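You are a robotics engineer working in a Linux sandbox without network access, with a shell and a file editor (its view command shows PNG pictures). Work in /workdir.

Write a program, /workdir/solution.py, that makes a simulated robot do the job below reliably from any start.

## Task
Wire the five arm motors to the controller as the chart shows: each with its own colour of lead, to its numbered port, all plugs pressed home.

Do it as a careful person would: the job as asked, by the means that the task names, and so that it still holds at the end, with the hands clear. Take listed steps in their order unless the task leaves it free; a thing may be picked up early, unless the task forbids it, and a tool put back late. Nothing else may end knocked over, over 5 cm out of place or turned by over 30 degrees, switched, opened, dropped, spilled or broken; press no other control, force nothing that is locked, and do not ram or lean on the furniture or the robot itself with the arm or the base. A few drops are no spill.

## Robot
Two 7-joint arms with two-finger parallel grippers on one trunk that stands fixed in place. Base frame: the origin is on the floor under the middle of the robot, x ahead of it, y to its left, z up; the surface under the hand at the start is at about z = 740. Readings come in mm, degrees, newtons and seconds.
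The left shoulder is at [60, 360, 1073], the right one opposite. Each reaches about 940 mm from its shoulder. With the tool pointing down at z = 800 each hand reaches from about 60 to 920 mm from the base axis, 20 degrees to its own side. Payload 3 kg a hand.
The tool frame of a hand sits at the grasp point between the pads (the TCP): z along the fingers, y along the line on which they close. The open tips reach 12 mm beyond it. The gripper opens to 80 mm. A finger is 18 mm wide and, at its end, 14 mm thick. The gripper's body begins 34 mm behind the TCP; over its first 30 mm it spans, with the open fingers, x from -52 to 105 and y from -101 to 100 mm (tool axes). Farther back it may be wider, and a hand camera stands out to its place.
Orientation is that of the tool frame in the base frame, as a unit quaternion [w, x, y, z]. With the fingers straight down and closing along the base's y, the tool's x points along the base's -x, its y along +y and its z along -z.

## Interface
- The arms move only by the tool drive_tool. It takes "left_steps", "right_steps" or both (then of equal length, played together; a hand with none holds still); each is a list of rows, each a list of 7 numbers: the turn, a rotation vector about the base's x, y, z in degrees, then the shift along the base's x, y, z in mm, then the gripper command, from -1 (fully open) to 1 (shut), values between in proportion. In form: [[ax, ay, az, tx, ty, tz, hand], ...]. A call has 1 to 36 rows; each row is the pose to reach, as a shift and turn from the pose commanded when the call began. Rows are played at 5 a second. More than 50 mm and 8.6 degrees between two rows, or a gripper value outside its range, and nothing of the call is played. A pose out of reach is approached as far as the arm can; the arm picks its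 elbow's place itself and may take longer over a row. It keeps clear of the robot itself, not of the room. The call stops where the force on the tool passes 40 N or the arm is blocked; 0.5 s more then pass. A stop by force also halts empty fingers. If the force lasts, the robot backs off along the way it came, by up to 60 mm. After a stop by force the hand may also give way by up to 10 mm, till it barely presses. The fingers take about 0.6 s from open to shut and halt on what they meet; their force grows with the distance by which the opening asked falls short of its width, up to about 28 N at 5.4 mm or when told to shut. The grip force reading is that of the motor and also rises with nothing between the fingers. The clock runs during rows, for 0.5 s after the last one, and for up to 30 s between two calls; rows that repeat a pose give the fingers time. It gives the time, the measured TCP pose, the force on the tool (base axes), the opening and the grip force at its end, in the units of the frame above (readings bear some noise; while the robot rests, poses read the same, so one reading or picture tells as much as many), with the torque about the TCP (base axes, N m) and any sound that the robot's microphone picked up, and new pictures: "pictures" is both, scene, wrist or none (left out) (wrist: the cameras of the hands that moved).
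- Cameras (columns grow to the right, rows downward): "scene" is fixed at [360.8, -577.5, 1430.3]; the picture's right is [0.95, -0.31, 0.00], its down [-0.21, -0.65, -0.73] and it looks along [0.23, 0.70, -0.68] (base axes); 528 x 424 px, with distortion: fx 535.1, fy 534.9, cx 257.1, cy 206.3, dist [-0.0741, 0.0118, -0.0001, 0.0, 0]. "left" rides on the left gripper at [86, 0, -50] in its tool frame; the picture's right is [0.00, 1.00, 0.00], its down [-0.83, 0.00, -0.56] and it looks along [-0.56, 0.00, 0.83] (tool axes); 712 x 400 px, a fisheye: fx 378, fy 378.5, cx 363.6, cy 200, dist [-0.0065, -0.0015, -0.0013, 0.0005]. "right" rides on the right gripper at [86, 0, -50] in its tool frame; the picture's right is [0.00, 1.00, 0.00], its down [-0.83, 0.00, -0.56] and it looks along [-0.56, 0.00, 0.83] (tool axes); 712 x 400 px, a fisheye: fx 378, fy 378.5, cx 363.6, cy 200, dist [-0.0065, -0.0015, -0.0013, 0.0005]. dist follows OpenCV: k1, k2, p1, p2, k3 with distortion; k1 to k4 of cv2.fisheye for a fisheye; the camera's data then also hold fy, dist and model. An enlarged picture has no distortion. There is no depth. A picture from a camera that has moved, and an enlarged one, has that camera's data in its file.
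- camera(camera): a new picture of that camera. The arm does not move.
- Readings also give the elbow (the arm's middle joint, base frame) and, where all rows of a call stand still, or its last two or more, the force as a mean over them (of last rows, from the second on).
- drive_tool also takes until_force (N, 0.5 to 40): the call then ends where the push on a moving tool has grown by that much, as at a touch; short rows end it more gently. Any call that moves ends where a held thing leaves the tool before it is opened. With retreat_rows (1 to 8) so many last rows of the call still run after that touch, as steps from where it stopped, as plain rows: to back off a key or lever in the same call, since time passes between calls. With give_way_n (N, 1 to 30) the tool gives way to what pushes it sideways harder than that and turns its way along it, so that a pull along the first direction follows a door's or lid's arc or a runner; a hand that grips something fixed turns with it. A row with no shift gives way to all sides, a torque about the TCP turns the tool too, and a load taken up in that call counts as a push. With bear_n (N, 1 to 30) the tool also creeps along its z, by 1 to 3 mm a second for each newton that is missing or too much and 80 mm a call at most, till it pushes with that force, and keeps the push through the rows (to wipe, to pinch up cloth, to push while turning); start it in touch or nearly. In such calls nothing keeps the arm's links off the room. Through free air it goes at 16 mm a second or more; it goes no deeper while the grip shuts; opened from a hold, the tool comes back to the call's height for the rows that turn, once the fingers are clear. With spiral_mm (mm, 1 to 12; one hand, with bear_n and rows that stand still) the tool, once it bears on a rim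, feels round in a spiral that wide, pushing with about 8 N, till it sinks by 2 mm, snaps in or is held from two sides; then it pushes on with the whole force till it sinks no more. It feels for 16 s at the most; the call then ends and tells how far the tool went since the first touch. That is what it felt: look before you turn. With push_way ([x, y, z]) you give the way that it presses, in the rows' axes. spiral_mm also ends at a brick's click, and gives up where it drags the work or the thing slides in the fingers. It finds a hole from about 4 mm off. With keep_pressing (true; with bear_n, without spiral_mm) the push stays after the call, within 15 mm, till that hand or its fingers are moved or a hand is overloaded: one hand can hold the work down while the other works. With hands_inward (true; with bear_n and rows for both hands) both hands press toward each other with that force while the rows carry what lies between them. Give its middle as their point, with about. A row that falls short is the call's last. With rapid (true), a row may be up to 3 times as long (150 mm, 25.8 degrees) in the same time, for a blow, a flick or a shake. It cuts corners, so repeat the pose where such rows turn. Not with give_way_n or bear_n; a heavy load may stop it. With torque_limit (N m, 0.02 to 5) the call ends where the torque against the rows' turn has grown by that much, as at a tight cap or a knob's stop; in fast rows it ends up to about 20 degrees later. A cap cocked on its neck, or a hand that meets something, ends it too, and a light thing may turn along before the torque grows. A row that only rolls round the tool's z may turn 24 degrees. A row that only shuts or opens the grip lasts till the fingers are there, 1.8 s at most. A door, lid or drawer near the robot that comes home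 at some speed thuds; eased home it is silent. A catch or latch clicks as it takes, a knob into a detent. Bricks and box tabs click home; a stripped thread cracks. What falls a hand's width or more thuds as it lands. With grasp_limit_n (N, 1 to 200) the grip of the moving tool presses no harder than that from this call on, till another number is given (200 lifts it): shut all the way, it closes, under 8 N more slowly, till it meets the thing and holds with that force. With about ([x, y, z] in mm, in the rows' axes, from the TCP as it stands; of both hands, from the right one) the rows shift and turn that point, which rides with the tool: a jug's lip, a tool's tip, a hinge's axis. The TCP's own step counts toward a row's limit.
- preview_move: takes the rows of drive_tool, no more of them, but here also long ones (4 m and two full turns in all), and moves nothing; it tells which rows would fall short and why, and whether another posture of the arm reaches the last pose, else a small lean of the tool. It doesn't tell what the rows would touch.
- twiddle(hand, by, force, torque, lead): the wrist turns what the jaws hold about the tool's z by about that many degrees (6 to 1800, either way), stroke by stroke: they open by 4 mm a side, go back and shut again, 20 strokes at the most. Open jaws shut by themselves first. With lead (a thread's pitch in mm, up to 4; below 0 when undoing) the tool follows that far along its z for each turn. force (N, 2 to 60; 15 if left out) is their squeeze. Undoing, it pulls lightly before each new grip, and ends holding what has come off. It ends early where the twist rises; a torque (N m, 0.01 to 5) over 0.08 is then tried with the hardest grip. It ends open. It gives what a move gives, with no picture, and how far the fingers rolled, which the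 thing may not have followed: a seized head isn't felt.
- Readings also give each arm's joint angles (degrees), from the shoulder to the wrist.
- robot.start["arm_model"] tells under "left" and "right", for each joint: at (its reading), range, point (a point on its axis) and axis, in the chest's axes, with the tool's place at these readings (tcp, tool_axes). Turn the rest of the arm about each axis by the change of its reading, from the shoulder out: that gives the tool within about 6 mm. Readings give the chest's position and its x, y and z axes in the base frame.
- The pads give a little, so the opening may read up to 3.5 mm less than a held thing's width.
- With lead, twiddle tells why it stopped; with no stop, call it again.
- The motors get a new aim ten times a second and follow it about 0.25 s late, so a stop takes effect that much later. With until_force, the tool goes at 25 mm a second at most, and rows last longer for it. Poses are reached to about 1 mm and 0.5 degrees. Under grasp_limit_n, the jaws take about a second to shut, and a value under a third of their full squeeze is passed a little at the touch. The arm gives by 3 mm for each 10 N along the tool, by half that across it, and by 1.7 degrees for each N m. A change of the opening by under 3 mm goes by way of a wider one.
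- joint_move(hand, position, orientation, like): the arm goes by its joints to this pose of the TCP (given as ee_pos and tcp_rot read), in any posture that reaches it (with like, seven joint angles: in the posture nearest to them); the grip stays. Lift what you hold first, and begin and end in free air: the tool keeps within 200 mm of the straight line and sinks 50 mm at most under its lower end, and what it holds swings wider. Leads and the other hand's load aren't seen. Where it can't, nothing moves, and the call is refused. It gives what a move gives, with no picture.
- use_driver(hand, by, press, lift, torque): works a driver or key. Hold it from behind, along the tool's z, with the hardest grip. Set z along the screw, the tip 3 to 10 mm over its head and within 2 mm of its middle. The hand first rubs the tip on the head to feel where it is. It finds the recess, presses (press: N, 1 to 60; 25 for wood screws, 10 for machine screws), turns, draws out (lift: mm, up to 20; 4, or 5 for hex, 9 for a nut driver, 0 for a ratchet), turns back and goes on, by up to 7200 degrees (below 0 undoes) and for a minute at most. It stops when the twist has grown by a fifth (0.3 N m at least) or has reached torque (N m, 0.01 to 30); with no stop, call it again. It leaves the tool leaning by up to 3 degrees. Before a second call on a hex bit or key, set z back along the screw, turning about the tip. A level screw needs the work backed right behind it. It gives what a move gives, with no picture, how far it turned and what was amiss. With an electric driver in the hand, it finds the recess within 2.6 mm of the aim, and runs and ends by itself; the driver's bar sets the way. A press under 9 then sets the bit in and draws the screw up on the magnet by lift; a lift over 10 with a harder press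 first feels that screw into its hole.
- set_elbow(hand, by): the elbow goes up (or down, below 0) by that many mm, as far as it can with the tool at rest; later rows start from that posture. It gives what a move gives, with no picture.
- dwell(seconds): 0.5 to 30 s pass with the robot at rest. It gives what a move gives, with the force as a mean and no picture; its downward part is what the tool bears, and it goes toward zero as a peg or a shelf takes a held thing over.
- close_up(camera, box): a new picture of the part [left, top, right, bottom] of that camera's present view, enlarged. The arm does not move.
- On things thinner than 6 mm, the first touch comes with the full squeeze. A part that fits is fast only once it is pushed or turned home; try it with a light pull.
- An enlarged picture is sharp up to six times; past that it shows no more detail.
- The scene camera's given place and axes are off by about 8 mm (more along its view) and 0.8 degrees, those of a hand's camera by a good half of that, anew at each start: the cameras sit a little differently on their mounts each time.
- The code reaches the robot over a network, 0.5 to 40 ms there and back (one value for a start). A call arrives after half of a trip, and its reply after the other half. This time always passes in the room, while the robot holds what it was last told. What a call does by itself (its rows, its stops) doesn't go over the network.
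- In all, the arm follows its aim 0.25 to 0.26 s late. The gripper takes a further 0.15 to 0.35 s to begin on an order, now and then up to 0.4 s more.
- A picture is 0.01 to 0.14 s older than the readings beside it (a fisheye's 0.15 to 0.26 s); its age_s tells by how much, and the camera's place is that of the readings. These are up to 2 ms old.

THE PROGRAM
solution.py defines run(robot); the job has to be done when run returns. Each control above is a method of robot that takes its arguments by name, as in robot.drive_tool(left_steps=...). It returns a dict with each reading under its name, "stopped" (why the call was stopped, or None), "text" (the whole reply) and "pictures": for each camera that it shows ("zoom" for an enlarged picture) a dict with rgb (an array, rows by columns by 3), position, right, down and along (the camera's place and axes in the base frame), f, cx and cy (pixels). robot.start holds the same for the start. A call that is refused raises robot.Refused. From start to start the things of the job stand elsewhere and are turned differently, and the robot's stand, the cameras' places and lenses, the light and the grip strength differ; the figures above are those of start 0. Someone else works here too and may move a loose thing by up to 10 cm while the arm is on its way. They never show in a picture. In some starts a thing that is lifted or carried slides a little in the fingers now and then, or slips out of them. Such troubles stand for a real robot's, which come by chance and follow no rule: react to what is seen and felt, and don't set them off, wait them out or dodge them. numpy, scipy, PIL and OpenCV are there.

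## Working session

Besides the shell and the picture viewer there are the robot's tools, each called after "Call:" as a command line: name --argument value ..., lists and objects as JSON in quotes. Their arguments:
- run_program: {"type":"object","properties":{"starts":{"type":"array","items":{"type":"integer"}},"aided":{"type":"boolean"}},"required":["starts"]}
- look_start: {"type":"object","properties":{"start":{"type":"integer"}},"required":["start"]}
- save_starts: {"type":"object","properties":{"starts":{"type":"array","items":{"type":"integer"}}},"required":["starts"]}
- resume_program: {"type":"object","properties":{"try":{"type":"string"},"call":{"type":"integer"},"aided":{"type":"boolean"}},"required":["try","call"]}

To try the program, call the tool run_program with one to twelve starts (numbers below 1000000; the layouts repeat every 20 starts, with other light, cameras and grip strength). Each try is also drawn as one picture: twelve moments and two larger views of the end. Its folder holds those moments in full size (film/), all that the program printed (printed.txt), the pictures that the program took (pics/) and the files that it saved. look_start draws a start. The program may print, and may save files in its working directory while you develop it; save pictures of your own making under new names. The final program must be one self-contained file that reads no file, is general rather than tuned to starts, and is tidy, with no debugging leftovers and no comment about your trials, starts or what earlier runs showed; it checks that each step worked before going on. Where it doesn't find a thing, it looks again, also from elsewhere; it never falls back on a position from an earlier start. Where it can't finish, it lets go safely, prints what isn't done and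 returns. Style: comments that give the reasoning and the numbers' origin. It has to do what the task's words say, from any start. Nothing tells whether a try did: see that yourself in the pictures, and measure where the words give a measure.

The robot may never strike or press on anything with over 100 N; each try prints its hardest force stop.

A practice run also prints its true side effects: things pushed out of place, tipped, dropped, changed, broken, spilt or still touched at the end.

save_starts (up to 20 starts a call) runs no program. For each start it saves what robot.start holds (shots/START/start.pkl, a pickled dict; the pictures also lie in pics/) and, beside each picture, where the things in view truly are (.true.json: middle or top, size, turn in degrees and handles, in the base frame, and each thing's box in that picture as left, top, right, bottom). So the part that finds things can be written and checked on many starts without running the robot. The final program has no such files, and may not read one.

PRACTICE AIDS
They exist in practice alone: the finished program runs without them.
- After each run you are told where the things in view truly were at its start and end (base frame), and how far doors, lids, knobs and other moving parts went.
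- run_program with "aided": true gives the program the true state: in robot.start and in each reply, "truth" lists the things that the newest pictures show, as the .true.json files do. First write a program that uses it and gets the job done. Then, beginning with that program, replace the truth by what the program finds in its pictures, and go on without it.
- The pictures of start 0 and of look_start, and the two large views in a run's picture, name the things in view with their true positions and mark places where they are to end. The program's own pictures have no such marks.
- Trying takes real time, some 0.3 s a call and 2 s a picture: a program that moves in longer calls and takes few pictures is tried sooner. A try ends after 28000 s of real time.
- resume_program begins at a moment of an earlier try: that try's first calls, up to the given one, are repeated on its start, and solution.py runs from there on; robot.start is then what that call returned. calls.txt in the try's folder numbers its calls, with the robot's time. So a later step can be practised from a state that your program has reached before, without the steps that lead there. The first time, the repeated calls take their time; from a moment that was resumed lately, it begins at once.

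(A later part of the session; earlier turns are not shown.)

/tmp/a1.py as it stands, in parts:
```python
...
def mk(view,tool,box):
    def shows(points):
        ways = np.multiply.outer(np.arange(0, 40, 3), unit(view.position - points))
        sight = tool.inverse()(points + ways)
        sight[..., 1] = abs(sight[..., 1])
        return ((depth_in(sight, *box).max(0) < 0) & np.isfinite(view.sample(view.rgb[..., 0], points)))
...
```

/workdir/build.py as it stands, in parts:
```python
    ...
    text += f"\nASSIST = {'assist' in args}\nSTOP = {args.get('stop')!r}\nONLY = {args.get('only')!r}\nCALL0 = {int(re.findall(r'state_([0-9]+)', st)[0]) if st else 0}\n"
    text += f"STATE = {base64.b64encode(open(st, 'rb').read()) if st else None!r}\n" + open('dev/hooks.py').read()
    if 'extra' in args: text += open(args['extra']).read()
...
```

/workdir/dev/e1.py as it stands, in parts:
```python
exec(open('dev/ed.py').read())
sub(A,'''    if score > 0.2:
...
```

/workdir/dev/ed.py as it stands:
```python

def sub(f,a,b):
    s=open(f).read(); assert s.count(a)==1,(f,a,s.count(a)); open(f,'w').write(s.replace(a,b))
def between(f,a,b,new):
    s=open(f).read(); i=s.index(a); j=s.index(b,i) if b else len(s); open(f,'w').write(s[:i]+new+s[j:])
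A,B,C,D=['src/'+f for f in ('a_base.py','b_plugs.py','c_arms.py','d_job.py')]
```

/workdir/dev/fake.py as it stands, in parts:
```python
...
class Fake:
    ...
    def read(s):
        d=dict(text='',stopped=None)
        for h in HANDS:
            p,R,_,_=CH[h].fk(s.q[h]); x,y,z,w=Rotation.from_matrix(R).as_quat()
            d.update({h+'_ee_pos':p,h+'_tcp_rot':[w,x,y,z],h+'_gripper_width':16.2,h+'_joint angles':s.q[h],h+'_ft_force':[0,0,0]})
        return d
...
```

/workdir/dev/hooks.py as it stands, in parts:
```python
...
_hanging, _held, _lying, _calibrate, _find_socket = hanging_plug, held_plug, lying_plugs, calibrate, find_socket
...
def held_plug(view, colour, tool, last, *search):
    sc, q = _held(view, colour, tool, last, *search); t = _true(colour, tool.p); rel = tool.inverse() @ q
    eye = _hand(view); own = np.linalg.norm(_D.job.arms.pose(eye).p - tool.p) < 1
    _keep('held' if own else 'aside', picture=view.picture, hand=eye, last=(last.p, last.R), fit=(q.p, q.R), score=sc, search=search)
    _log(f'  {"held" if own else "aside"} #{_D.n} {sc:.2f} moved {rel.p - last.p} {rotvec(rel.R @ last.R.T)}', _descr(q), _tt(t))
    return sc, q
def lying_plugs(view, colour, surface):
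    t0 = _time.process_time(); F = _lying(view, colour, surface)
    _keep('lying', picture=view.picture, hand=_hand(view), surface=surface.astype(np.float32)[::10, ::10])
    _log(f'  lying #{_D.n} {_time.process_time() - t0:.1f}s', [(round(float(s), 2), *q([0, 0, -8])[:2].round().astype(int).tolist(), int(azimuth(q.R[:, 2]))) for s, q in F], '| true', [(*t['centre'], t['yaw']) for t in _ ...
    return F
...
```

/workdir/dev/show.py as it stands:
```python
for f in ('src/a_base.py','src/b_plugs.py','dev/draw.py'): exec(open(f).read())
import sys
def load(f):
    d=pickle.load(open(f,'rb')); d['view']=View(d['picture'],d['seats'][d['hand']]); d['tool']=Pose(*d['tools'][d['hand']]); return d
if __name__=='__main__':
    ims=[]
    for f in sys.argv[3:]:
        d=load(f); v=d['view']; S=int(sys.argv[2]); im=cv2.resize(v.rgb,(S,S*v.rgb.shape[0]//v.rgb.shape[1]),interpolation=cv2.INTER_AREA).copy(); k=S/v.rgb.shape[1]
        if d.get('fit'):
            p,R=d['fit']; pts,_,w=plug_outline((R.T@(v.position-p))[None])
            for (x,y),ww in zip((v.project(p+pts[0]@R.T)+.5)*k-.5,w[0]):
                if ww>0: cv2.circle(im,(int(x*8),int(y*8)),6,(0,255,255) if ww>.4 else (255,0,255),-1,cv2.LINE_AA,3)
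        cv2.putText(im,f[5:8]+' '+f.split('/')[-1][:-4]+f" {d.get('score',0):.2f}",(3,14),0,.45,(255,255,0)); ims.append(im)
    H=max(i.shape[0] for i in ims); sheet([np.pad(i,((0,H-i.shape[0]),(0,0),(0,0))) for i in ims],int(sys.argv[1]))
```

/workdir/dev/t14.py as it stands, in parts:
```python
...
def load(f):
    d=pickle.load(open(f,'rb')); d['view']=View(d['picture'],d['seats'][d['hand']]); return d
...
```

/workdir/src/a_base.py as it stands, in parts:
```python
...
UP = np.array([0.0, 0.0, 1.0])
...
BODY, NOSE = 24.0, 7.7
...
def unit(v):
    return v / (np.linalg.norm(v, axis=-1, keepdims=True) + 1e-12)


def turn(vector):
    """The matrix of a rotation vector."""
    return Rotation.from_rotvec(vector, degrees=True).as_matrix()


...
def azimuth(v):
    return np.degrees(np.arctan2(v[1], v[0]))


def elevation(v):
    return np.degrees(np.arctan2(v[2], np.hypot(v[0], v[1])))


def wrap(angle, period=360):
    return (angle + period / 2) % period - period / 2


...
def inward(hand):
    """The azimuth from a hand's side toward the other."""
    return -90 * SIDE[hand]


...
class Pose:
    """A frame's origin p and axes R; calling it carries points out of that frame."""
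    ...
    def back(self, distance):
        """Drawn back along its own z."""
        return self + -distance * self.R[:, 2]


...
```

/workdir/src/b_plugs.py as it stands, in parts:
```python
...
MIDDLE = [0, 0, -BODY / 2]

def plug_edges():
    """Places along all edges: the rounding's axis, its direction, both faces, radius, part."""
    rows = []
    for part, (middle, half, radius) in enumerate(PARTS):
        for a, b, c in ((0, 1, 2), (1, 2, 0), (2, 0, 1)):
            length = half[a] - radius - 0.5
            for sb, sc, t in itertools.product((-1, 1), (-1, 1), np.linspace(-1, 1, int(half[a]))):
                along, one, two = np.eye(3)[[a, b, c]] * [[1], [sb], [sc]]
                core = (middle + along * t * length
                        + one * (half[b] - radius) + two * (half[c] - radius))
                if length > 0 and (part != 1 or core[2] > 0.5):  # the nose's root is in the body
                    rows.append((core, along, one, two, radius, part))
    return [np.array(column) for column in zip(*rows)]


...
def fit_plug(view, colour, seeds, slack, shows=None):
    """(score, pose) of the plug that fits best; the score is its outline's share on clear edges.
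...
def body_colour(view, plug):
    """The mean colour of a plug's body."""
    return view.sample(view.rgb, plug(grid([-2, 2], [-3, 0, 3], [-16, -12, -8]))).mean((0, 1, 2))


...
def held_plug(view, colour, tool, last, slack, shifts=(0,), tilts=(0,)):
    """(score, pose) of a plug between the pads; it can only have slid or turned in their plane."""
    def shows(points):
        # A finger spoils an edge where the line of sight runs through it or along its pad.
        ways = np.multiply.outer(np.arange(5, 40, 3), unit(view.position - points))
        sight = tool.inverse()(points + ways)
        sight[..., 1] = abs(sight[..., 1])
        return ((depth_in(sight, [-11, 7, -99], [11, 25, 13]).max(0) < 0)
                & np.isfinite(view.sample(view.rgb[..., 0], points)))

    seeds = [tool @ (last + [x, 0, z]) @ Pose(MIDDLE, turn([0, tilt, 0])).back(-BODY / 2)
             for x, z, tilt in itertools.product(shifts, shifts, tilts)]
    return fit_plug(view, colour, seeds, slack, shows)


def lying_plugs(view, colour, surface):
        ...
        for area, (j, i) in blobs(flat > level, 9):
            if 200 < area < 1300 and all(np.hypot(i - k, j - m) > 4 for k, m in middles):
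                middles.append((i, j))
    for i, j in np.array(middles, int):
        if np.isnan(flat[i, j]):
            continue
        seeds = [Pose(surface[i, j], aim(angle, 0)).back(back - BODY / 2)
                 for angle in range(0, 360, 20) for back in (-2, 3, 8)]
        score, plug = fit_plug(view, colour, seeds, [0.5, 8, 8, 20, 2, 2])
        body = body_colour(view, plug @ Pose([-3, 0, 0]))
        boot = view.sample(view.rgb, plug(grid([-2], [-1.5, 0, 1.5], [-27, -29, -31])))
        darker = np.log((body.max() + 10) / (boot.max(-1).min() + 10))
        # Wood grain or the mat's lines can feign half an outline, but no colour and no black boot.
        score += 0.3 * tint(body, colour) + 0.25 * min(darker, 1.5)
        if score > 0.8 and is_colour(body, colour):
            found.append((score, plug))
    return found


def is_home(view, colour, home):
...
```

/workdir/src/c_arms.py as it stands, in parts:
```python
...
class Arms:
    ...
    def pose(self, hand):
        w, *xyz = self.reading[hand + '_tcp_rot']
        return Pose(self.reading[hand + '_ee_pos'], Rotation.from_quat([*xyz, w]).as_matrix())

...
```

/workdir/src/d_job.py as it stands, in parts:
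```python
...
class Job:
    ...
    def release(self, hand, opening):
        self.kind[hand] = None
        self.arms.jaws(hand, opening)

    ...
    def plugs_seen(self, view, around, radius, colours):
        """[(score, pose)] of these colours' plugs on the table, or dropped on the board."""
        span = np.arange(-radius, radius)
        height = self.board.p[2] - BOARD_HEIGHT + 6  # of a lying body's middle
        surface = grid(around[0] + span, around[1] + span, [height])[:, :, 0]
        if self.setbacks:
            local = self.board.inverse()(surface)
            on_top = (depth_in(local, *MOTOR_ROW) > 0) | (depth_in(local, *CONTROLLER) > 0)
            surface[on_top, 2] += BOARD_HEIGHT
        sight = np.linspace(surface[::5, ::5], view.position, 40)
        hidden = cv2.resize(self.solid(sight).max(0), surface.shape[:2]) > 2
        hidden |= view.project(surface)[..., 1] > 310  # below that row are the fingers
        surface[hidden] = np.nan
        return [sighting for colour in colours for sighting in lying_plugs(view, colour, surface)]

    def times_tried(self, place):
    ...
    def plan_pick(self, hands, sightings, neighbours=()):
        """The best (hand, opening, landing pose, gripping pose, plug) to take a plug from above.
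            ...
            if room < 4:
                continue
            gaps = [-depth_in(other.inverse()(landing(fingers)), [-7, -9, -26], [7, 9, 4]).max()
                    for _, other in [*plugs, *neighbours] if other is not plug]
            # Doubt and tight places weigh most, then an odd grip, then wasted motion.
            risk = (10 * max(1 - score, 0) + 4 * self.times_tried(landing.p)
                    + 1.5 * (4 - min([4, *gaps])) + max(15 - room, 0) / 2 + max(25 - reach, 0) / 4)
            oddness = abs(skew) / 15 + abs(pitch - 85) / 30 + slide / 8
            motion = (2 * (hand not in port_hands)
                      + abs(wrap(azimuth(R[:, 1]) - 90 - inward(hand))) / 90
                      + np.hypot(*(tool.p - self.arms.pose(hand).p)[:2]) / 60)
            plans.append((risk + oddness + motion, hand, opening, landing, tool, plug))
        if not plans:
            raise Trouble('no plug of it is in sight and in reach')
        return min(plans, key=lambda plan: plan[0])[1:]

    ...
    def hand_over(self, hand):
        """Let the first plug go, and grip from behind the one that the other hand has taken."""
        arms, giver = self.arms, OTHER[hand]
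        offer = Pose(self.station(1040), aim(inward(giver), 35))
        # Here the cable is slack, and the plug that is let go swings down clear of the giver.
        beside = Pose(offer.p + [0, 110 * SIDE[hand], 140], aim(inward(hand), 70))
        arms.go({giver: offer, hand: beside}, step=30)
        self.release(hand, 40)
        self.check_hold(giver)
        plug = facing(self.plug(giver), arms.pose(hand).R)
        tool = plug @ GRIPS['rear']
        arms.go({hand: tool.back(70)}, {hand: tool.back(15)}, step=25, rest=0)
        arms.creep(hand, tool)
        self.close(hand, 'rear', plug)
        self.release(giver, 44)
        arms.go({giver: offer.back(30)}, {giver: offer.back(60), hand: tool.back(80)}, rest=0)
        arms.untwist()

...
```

View /workdir/m.png

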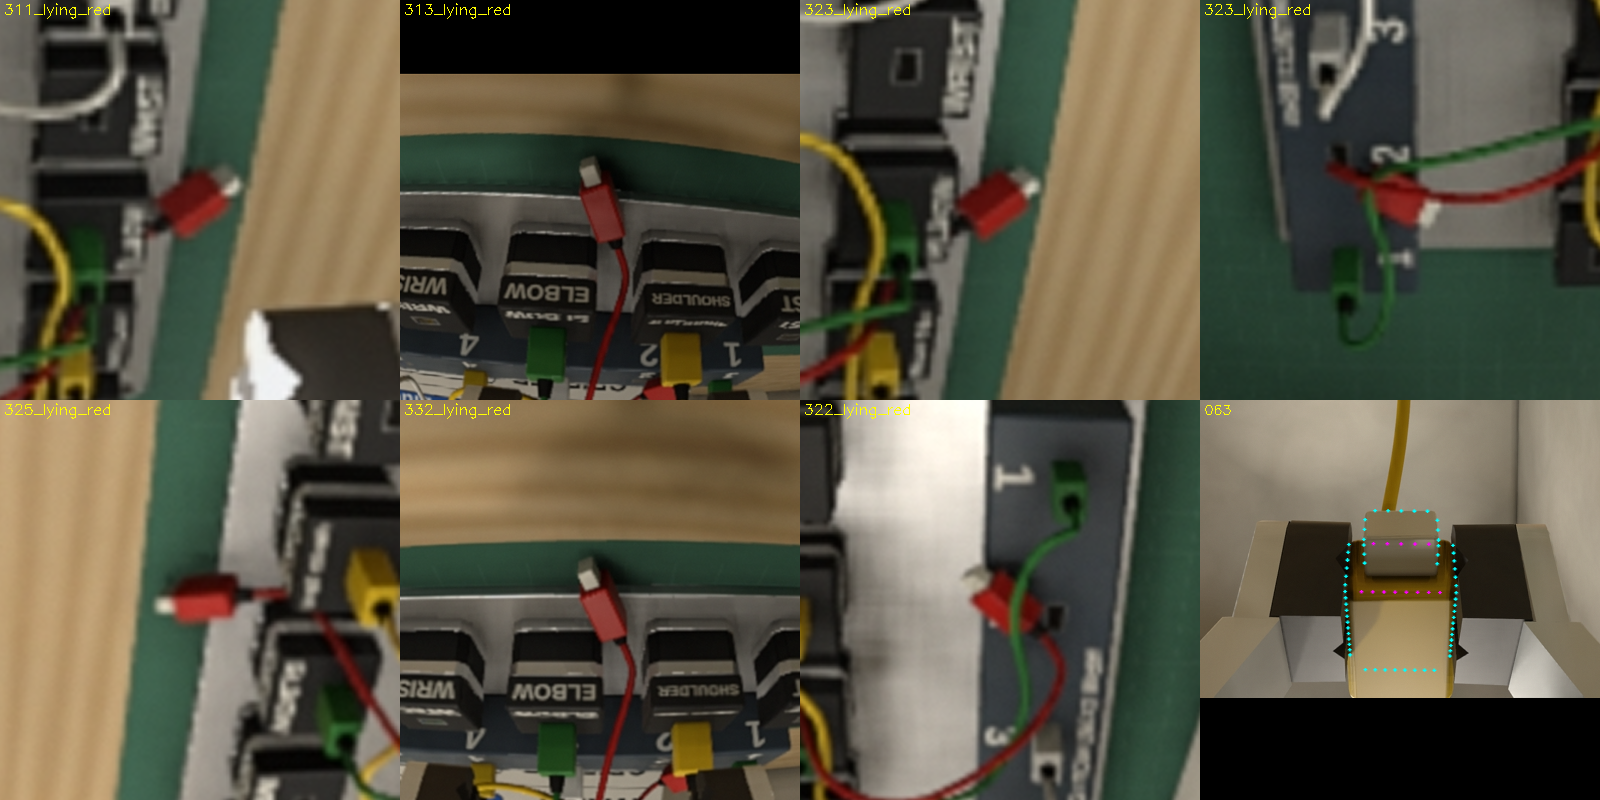

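```bash
cd /workdir && export OMP_NUM_THREADS=1 OPENBLAS_NUM_THREADS=1 && cp -r src /tmp/src_v2 && python3 - <<'EOF'
exec(open('dev/ed.py').read())
sub(B,'''        score, plug = fit_plug(view, colour, seeds, [0.5, 8, 8, 20, 2, 2])
''','''        score, plug = fit_plug(view, colour, seeds, [0.5, 8, 8, 20, 2, 2])
        # A cable may prop a plug up or roll it. From within 200 its size tells how high it is.
        sight = view.position - plug.p
        if np.linalg.norm(sight) < 200:
            seeds = [swung(plug, turn([0, tilt, 0]) @ turn(roll * UP)) + nearer * unit(sight)
                     for tilt, roll, nearer in itertools.product(
                         (-30, 0, 30), (-45, 0, 45, 90), (0, 12, 24))]
            propped = fit_plug(view, colour, seeds, [8, 8, 8, 20, 20, 25])
            if propped[0] > score + 0.1:
                score, plug = propped
''')
sub(B,'''    seeds = [tool @ (last + [x, 0, z]) @ Pose(MIDDLE, turn([0, tilt, 0])).back(-BODY / 2)
''','''    seeds = [tool @ swung(last + [x, 0, z], turn([0, tilt, 0]))
''')
sub(B,'''def plug_edges():''','''def swung(plug, R):
    """A plug turned about its body's middle, in its own axes."""
    return plug @ Pose(MIDDLE, R).back(-BODY / 2)


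def plug_edges():''')
EOF
cat > /tmp/l1.py <<'EOF'
import pickle,glob,numpy as np,time,sys
np.set_printoptions(precision=0,suppress=True)
def mod(d):
    g={}; exec(''.join(open(d+'/'+f).read() for f in ('a_base.py','b_plugs.py','c_arms.py','d_job.py')),g); return g
O,N=mod('/tmp/src_v2'),mod('src')
class R:
    class Refused(Exception): pass
def job(g,d):
    from scipy.spatial.transform import Rotation
    r=R(); r.start={'pictures':{'left':None,'right':None}}
    for h,(p,Rm) in d['tools'].items():
        x,y,z,w=Rotation.from_matrix(Rm).as_quat(); r.start.update({h+'_ee_pos':p,h+'_tcp_rot':[w,x,y,z]})
    j=g['Job'](r); j.board=g['Pose'](*d['board']); j.chart=g['Pose'](*d['chart']); j.seated=d['seated']; j.colour=d['colour']
    j.motor,j.port={'white':('GRIPPER','3'),'blue':('WRIST','5'),'red':('WAIST','2'),'yellow':('SHOULDER','4'),'green':('ELBOW','1')}[j.colour]; return j
if __name__=='__main__':
  for f in sorted(sum([glob.glob(a) for a in sys.argv[1:]],[])):
    d=pickle.load(open(f,'rb'))
    if d['tools'][d['hand']][0][2]>950: continue
    T=[t for t in d['truth'] if t['name']==d['colour']+' plug']
    mid=np.nanmean(d['surface'],(0,1)); line=f[5:-4]
    if T: mid=np.array(min(T,key=lambda t:np.linalg.norm(d['tools'][d['hand']][0]-t['centre']))['centre'])+[4,3,0]
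    for g in (O,N):
        j=job(g,d); j.setbacks=1; v=g['View'](d['picture'],d['seats'][d['hand']])
        S=j.plugs_seen(v,mid,130,[j.colour]); out=[]
        for s,q in S:
            c=q([0,0,-8]); t=min(T,key=lambda t:np.linalg.norm(c-t['centre'])) if T else None
            out.append(f"{s:.2f}:{np.linalg.norm(c-t['centre']):.0f}"+('*' if abs(q.R[2,0])<.99 else '') if t else f'{s:.2f}{c}')
        try: j.plan_pick([d['hand']],S); ok=''
        except g['Trouble']: ok=' NOPLAN'
        line+=' | '+' '.join(out)+ok
    print(line,'tilts',[t.get('tilt') for t in T],flush=True)
EOF
(python3 /tmp/l1.py 'runs/035_start101/[0-6]*_lying_*.pkl' > /tmp/o1.txt &  python3 /tmp/l1.py 'runs/035_start102/2[0-9]*_lying_*.pkl' 'runs/030_*/*_lying_*.pkl' 'runs/029_*/*_lying_*.pkl' > /tmp/o2.txt; wait); cat /tmp/o1.txt /tmp/o2.txt
```

```text
035_start101/023_lying_yellow | 1.42:1 1.41:1 1.42:1 | 1.42:1 1.41:1 1.42:1 tilts [90, 90]
035_start101/039_lying_yellow | 1.29:1 1.43:0 1.27:1 | 1.29:1 1.43:0 1.27:1 tilts [84, 90]
035_start101/103_lying_green | 1.27:1 1.28:1 1.21:1 | 1.27:1 1.28:1 1.21:1 tilts [90, 90]
035_start101/182_lying_white | 1.19:1 1.20:1 1.13:0 | 1.19:1 1.20:1 1.13:0 tilts [90, 90]
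035_start101/250_lying_red | 1.35:1 1.27:1 1.34:1 | 1.35:1 1.27:1 1.34:1 tilts [90, 90]
035_start101/313_lying_red | 0.91:17 NOPLAN | 1.13:2* 1.22:15* tilts [85, 66]
035_start101/332_lying_red | 0.81:21 NOPLAN | 1.25:1* 1.28:1* tilts [85, 66]
035_start101/350_lying_red | 0.97:18 NOPLAN | 1.21:3* 1.22:9* tilts [85, 66]
035_start101/368_lying_red | 0.87:22 NOPLAN | 1.23:1* 1.22:1* tilts [85, 66]
035_start101/383_lying_red | 1.01:18 NOPLAN | 1.26:2* 1.22:8* tilts [85, 66]
035_start101/402_lying_red |  NOPLAN | 1.15:1* 1.15:1* tilts [85, 66]
035_start101/420_lying_red | 0.84:22 NOPLAN | 1.21:1* 0.88:4* tilts [85, 66]
035_start101/429_lying_blue | 1.21:1 1.22:1 1.29:0 | 1.32:2* 1.22:1 1.41:3 tilts [90, 90]
035_start101/467_lying_blue |  NOPLAN |  NOPLAN tilts [100, 52]
035_start101/476_lying_blue | 1.23:4 | 1.44:5* tilts [100, 52]
035_start101/510_lying_blue | 1.05:2 1.06:2 | 1.40:5* 1.41:5* tilts [73, 90]
035_start101/594_lying_red |  NOPLAN | 0.90:4* tilts [85, 66]
035_start101/603_lying_red | 0.93:18 NOPLAN | 1.23:3* 1.16:9* tilts [85, 66]
035_start101/622_lying_red |  NOPLAN | 1.21:1* 1.26:10* NOPLAN tilts [85, 66]
035_start101/640_lying_red | 0.94:17 NOPLAN | 1.22:3* 1.18:10* tilts [85, 66]
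035_start101/658_lying_red | 0.88:22 NOPLAN | 1.16:1* 0.88:22 tilts [85, 66]
035_start101/677_lying_red | 0.84:22 NOPLAN | 0.84:22 NOPLAN tilts [85, 66]
035_start101/695_lying_red | 0.85:22 NOPLAN | 1.19:1* 0.85:22 tilts [85, 66]
029_start53/019_lying_yellow | 1.49:2 1.49:2 1.44:1 | 1.49:2 1.49:2 1.44:1 tilts [90, 90]
029_start53/097_lying_green | 1.31:1 1.25:1 1.32:1 | 1.31:1 1.25:1 1.32:1 tilts [90, 90]
029_start53/155_lying_white | 1.09:0 1.10:0 1.10:1 | 1.09:0 1.10:0 1.10:1 tilts [90, 90]
029_start53/210_lying_red | 1.34:0 1.34:0 1.23:0 | 1.34:0 1.34:0 1.35:3 tilts [90, 90]
029_start53/264_lying_blue | 1.42:1 1.28:2 1.42:1 | 1.42:1 1.39:3 1.42:1 tilts [90, 90]
029_start59/019_lying_yellow | 1.42:2 1.45:1 1.42:2 | 1.42:2 1.45:1 1.42:2 tilts [90, 90]
029_start59/088_lying_green | 1.19:0 1.20:1 1.24:0 | 1.43:6 1.37:4 1.24:0 tilts [90, 90]
029_start59/100_lying_green | 1.31:1 1.25:0 1.32:1 | 1.31:1 1.38:4 1.32:1 tilts [90, 90]
029_start59/152_lying_white | 1.17:0 1.17:0 1.12:1 | 1.17:0 1.17:0 1.12:1 tilts [90, 90]
029_start59/166_lying_white | 1.09:0 1.10:0 1.09:1 | 1.09:0 1.10:0 1.09:1 tilts [90, 90]
029_start59/177_lying_white | 1.13:0 1.13:0 1.16:1 | 1.13:0 1.13:0 1.16:1 tilts [90, 90]
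029_start59/227_lying_red | 1.19:0 1.20:0 1.22:1 | 1.35:4 1.33:4 1.22:1 tilts [90, 90]
029_start59/238_lying_red | 1.30:1 1.27:1 | 1.30:1 1.27:1 tilts [90, 90]
029_start59/293_lying_blue | 1.51:0 1.44:1 | 1.51:0 1.44:1 tilts [90, 90]
030_start67/019_lying_yellow | 1.37:1 1.36:1 1.36:1 | 1.37:1 1.36:1 1.36:1 tilts [90, 90]
030_start67/072_lying_green | 1.40:0 1.35:1 1.40:0 | 1.40:0 1.35:1 1.40:0 tilts [90, 90]
030_start67/127_lying_white | 1.22:1 1.23:1 1.08:1 0.84:74 | 1.22:1 1.23:1 1.08:1 tilts [90, 90]
030_start67/193_lying_red | 1.30:1 1.29:0 | 1.43:4 1.40:3 tilts [90, 90]
030_start67/247_lying_blue | 1.13:1 1.14:2 1.17:1 | 1.27:2* 1.27:3 1.34:4 tilts [90, 90]
030_start78/018_lying_yellow | 1.49:0 1.48:0 1.40:0 | 1.49:0 1.48:0 1.40:0 tilts [90, 90]
030_start78/082_lying_green | 1.31:1 1.29:1 | 1.46:4 1.29:1 tilts [90, 90]
030_start78/135_lying_white | 1.21:0 1.22:0 1.17:1 | 1.21:0 1.22:0 1.17:1 tilts [90, 90]
030_start78/137_lying_white | 1.17:1 1.10:1 1.17:1 | 1.17:1 1.10:1 1.17:1 tilts [90, 90]
030_start78/198_lying_red | 1.34:0 1.33:0 1.26:1 | 1.34:0 1.33:0 1.26:1 tilts [90, 90]
030_start78/253_lying_blue | 1.47:1 1.44:0 1.47:1 | 1.47:1 1.44:0 1.47:1 tilts [90, 90]
035_start102/219_lying_white | 1.10:1 1.10:1 1.07:1 | 1.10:1 1.10:1 1.07:1 tilts [90, 90]
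035_start102/248_lying_white | 0.93:2 0.92:2 | 1.14:2* 1.15:2* tilts [106, 77]
035_start102/250_lying_white | 1.19:2 | 1.19:2 tilts [106, 77]
035_start102/252_lying_white | 0.96:3 0.95:3 | 1.18:2* 1.17:2* tilts [106, 77]
035_start102/254_lying_white | 1.20:2 | 1.20:2 tilts [106, 77]
035_start102/272_lying_white | 1.14:2 1.13:2 | 0.97:1* 0.96:1* 1.14:2 1.13:2 tilts [106, 77]
035_start102/274_lying_white | 1.22:2 | 0.90:22* 1.22:2 tilts [106, 77]
035_start102/276_lying_white | 0.94:3 0.94:3 | 1.15:2* 1.16:2* tilts [106, 77]
035_start102/278_lying_white | 1.20:2 | 1.20:2 tilts [106, 77]
035_start102/296_lying_white | 1.13:2 1.13:2 | 0.88:1* 0.90:1* 1.13:2 1.13:2 tilts [106, 77]
035_start102/298_lying_white | 1.20:2 1.20:2 | 1.20:2 1.20:2 tilts [106, 77]
```

```bash
cd /workdir && export OMP_NUM_THREADS=1 OPENBLAS_NUM_THREADS=1 && python3 - <<'EOF'
exec(open('dev/ed.py').read())
between(B,'''        # A cable may prop a plug up or roll it.''','''        body = body_colour(view, plug @ Pose([-3''','''        if dropped and np.linalg.norm(view.position - plug.p) < 200:
            score, plug = max((score, plug), propped_plug(view, colour, plug), key=lambda f: f[0])
''')
sub(B,'''def lying_plugs(view, colour, surface):''','''def propped_plug(view, colour, flat):
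    """(score, pose) of a plug that its cable holds up or rolls; from near, size tells height."""
    sight = unit(view.position - flat.p)
    seeds = [swung(flat, turn([0, tilt, 0]) @ turn(roll * UP)) + nearer * sight
             for tilt, roll, nearer in itertools.product((-30, 0, 30), (-45, 0, 45, 90), (0, 12, 24))]
    score, plug = fit_plug(view, colour, seeds, [8, 8, 8, 20, 20, 25])
    # With more freedom any fit scores about 0.1 better, so it has to lean by 15 as well.
    return (score - 0.1) * (abs(elevation(plug.R[:, 0])) < 75), plug


def lying_plugs(view, colour, surface, dropped):''')
sub(D,'''        return [sighting for colour in colours for sighting in lying_plugs(view, colour, surface)]''',
'''        return [sighting for colour in colours
                for sighting in lying_plugs(view, colour, surface, self.setbacks > 0)]''')
sub(D,'''            motion = (2 * (hand not in port_hands)
                      + abs(wrap(azimuth(R[:, 1]) - 90 - inward(hand))) / 90
                      + np.hypot(*(tool.p - self.arms.pose(hand).p)[:2]) / 60)
''','''            now = self.arms.pose(hand)
            motion = (2 * (hand not in port_hands) + np.hypot(*(tool.p - now.p)[:2]) / 60
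                      + abs(wrap(azimuth(R[:, 1]) - azimuth(now.R[:, 1]))) / 90)
''')
sub(D,"        self.release(giver, 44)\n","        self.release(giver, 56)  # wider than the other hand's fingers are outside (45)\n")
f='dev/hooks.py'
sub(f,"def lying_plugs(view, colour, surface):","def lying_plugs(view, colour, surface, dropped):")
sub(f,"F = _lying(view, colour, surface)","F = _lying(view, colour, surface, dropped)")
EOF
awk 'length>100{print FILENAME":"FNR": "length}' src/*.py
(python3 /tmp/l1.py 'runs/035_start101/[3-6]*_lying_*.pkl' > /tmp/o1.txt &  python3 /tmp/l1.py 'runs/035_start102/2[4-7]*_lying_*.pkl' 'runs/030_*/*_lying_*.pkl' 'runs/029_start59/*_lying_*.pkl' > /tmp/o2.txt; wait); cat /tmp/o1.txt; awk -F'|' '{a=$2;b=$3;sub(/ tilts.*/," ",b); if(a!=b)print}' /tmp/o2.txt
cat > /tmp/a3.py <<'EOF'
exec(open("/tmp/a1.py").read().rsplit("if __name__",1)[0].replace("np.arange(0, 40, 3)","np.arange(5, 40, 3)"))
R={}
for f in sorted(sum([glob.glob(f'runs/0{k}_*/*_held_*.pkl') for k in (29,30,32,35)],[])):
    d=load(f); last=Pose(*d['last']); kind=d['kind'][d['hand']]
    if kind!='side': continue
    for name,search in (('old',([6, 1, 6, 2, 8, 2], (-4, 0, 4))),('new',([6, 1, 6, 2, 8, 2], (-4, 0, 4),(-12,0,12)))):
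        sc,q=held_plug(d['view'],d['colour'],d['tool'],last,*search)
        Ts=[t for t in d['truth'] if t['name']==d['colour']+' plug']
        T=min(Ts,key=lambda t:np.linalg.norm(q.p-t['centre'])) if Ts else None
        tl=np.degrees(np.arccos(-q.R[2,2]))
        R.setdefault(name,[]).append((sc,d['score'],f[5:],np.linalg.norm(q([0,0,-8])-T['centre']) if T else -1,tl-T.get('tilt',0) if T else 0))
for k,v in R.items():
    v.sort(); print(k,len(v),'err',np.percentile([x[3] for x in v],[50,90,100]),'tilt',np.percentile([abs(x[4]) for x in v],[50,90,100]))
    for x in v[:4]: print('   %.2f (was %.2f) %s err %.1f tilt %.1f'%x)
EOF
python3 /tmp/a3.py
```

```text
src/b_plugs.py:212: 102
035_start101/313_lying_red | 0.91:17 NOPLAN | 1.03:2* 1.12:15* tilts [85, 66]
035_start101/332_lying_red | 0.81:21 NOPLAN | 1.15:1* 1.18:1* tilts [85, 66]
035_start101/350_lying_red | 0.97:18 NOPLAN | 1.11:3* 1.12:9* tilts [85, 66]
035_start101/368_lying_red | 0.87:22 NOPLAN | 1.13:1* 1.12:1* tilts [85, 66]
035_start101/383_lying_red | 1.01:18 NOPLAN | 1.16:2* 1.12:8* tilts [85, 66]
035_start101/402_lying_red |  NOPLAN | 1.05:1* 1.05:1* tilts [85, 66]
035_start101/420_lying_red | 0.84:22 NOPLAN | 1.11:1* tilts [85, 66]
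035_start101/429_lying_blue | 1.21:1 1.22:1 1.29:0 | 1.21:1 1.22:1 1.29:0 tilts [90, 90]
035_start101/467_lying_blue |  NOPLAN |  NOPLAN tilts [100, 52]
035_start101/476_lying_blue | 1.23:4 | 1.23:4 tilts [100, 52]
035_start101/510_lying_blue | 1.05:2 1.06:2 | 1.30:5* 1.31:5* tilts [73, 90]
035_start101/594_lying_red |  NOPLAN | 0.80:4* tilts [85, 66]
035_start101/603_lying_red | 0.93:18 NOPLAN | 1.13:3* 1.06:9* tilts [85, 66]
035_start101/622_lying_red |  NOPLAN | 1.11:1* 1.16:10* NOPLAN tilts [85, 66]
035_start101/640_lying_red | 0.94:17 NOPLAN | 1.12:3* 1.08:10* tilts [85, 66]
035_start101/658_lying_red | 0.88:22 NOPLAN | 1.06:1* 0.88:22 tilts [85, 66]
035_start101/677_lying_red | 0.84:22 NOPLAN | 0.84:22 NOPLAN tilts [85, 66]
035_start101/695_lying_red | 0.85:22 NOPLAN | 1.09:1* 0.85:22 tilts [85, 66]
030_start67/127_lying_white | 1.22:1 1.23:1 1.08:1 0.84:74 | 1.22:1 1.23:1 1.08:1 tilts [90, 90]
035_start102/272_lying_white | 1.14:2 1.13:2 | 0.87:1* 0.86:1* 1.14:2 1.13:2 tilts [106, 77]
old 38 err [1.2 1.9 3.1] tilt [ 0.4  2.6 10.9]
   0.50 (was 0.50) 035_start101/063_held_yellow.pkl err 3.1 tilt 10.9
   0.70 (was 0.70) 030_start67/035_held_yellow.pkl err 2.9 tilt 10.3
   0.73 (was 0.73) 035_start101/449_held_blue.pkl err 1.2 tilt -1.5
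   0.76 (was 0.73) 030_start67/267_held_blue.pkl err 1.7 tilt -0.0
new 38 err [1.2 2.6 6.4] tilt [ 0.4 12.  13.3]
   0.73 (was 0.73) 035_start101/449_held_blue.pkl err 1.2 tilt -1.5
   0.75 (was 0.50) 035_start101/063_held_yellow.pkl err 1.2 tilt -0.3
   0.75 (was 0.70) 030_start67/035_held_yellow.pkl err 1.2 tilt -0.3
   0.76 (was 0.76) 035_start101/539_held_blue.pkl err 2.0 tilt -4.1
```

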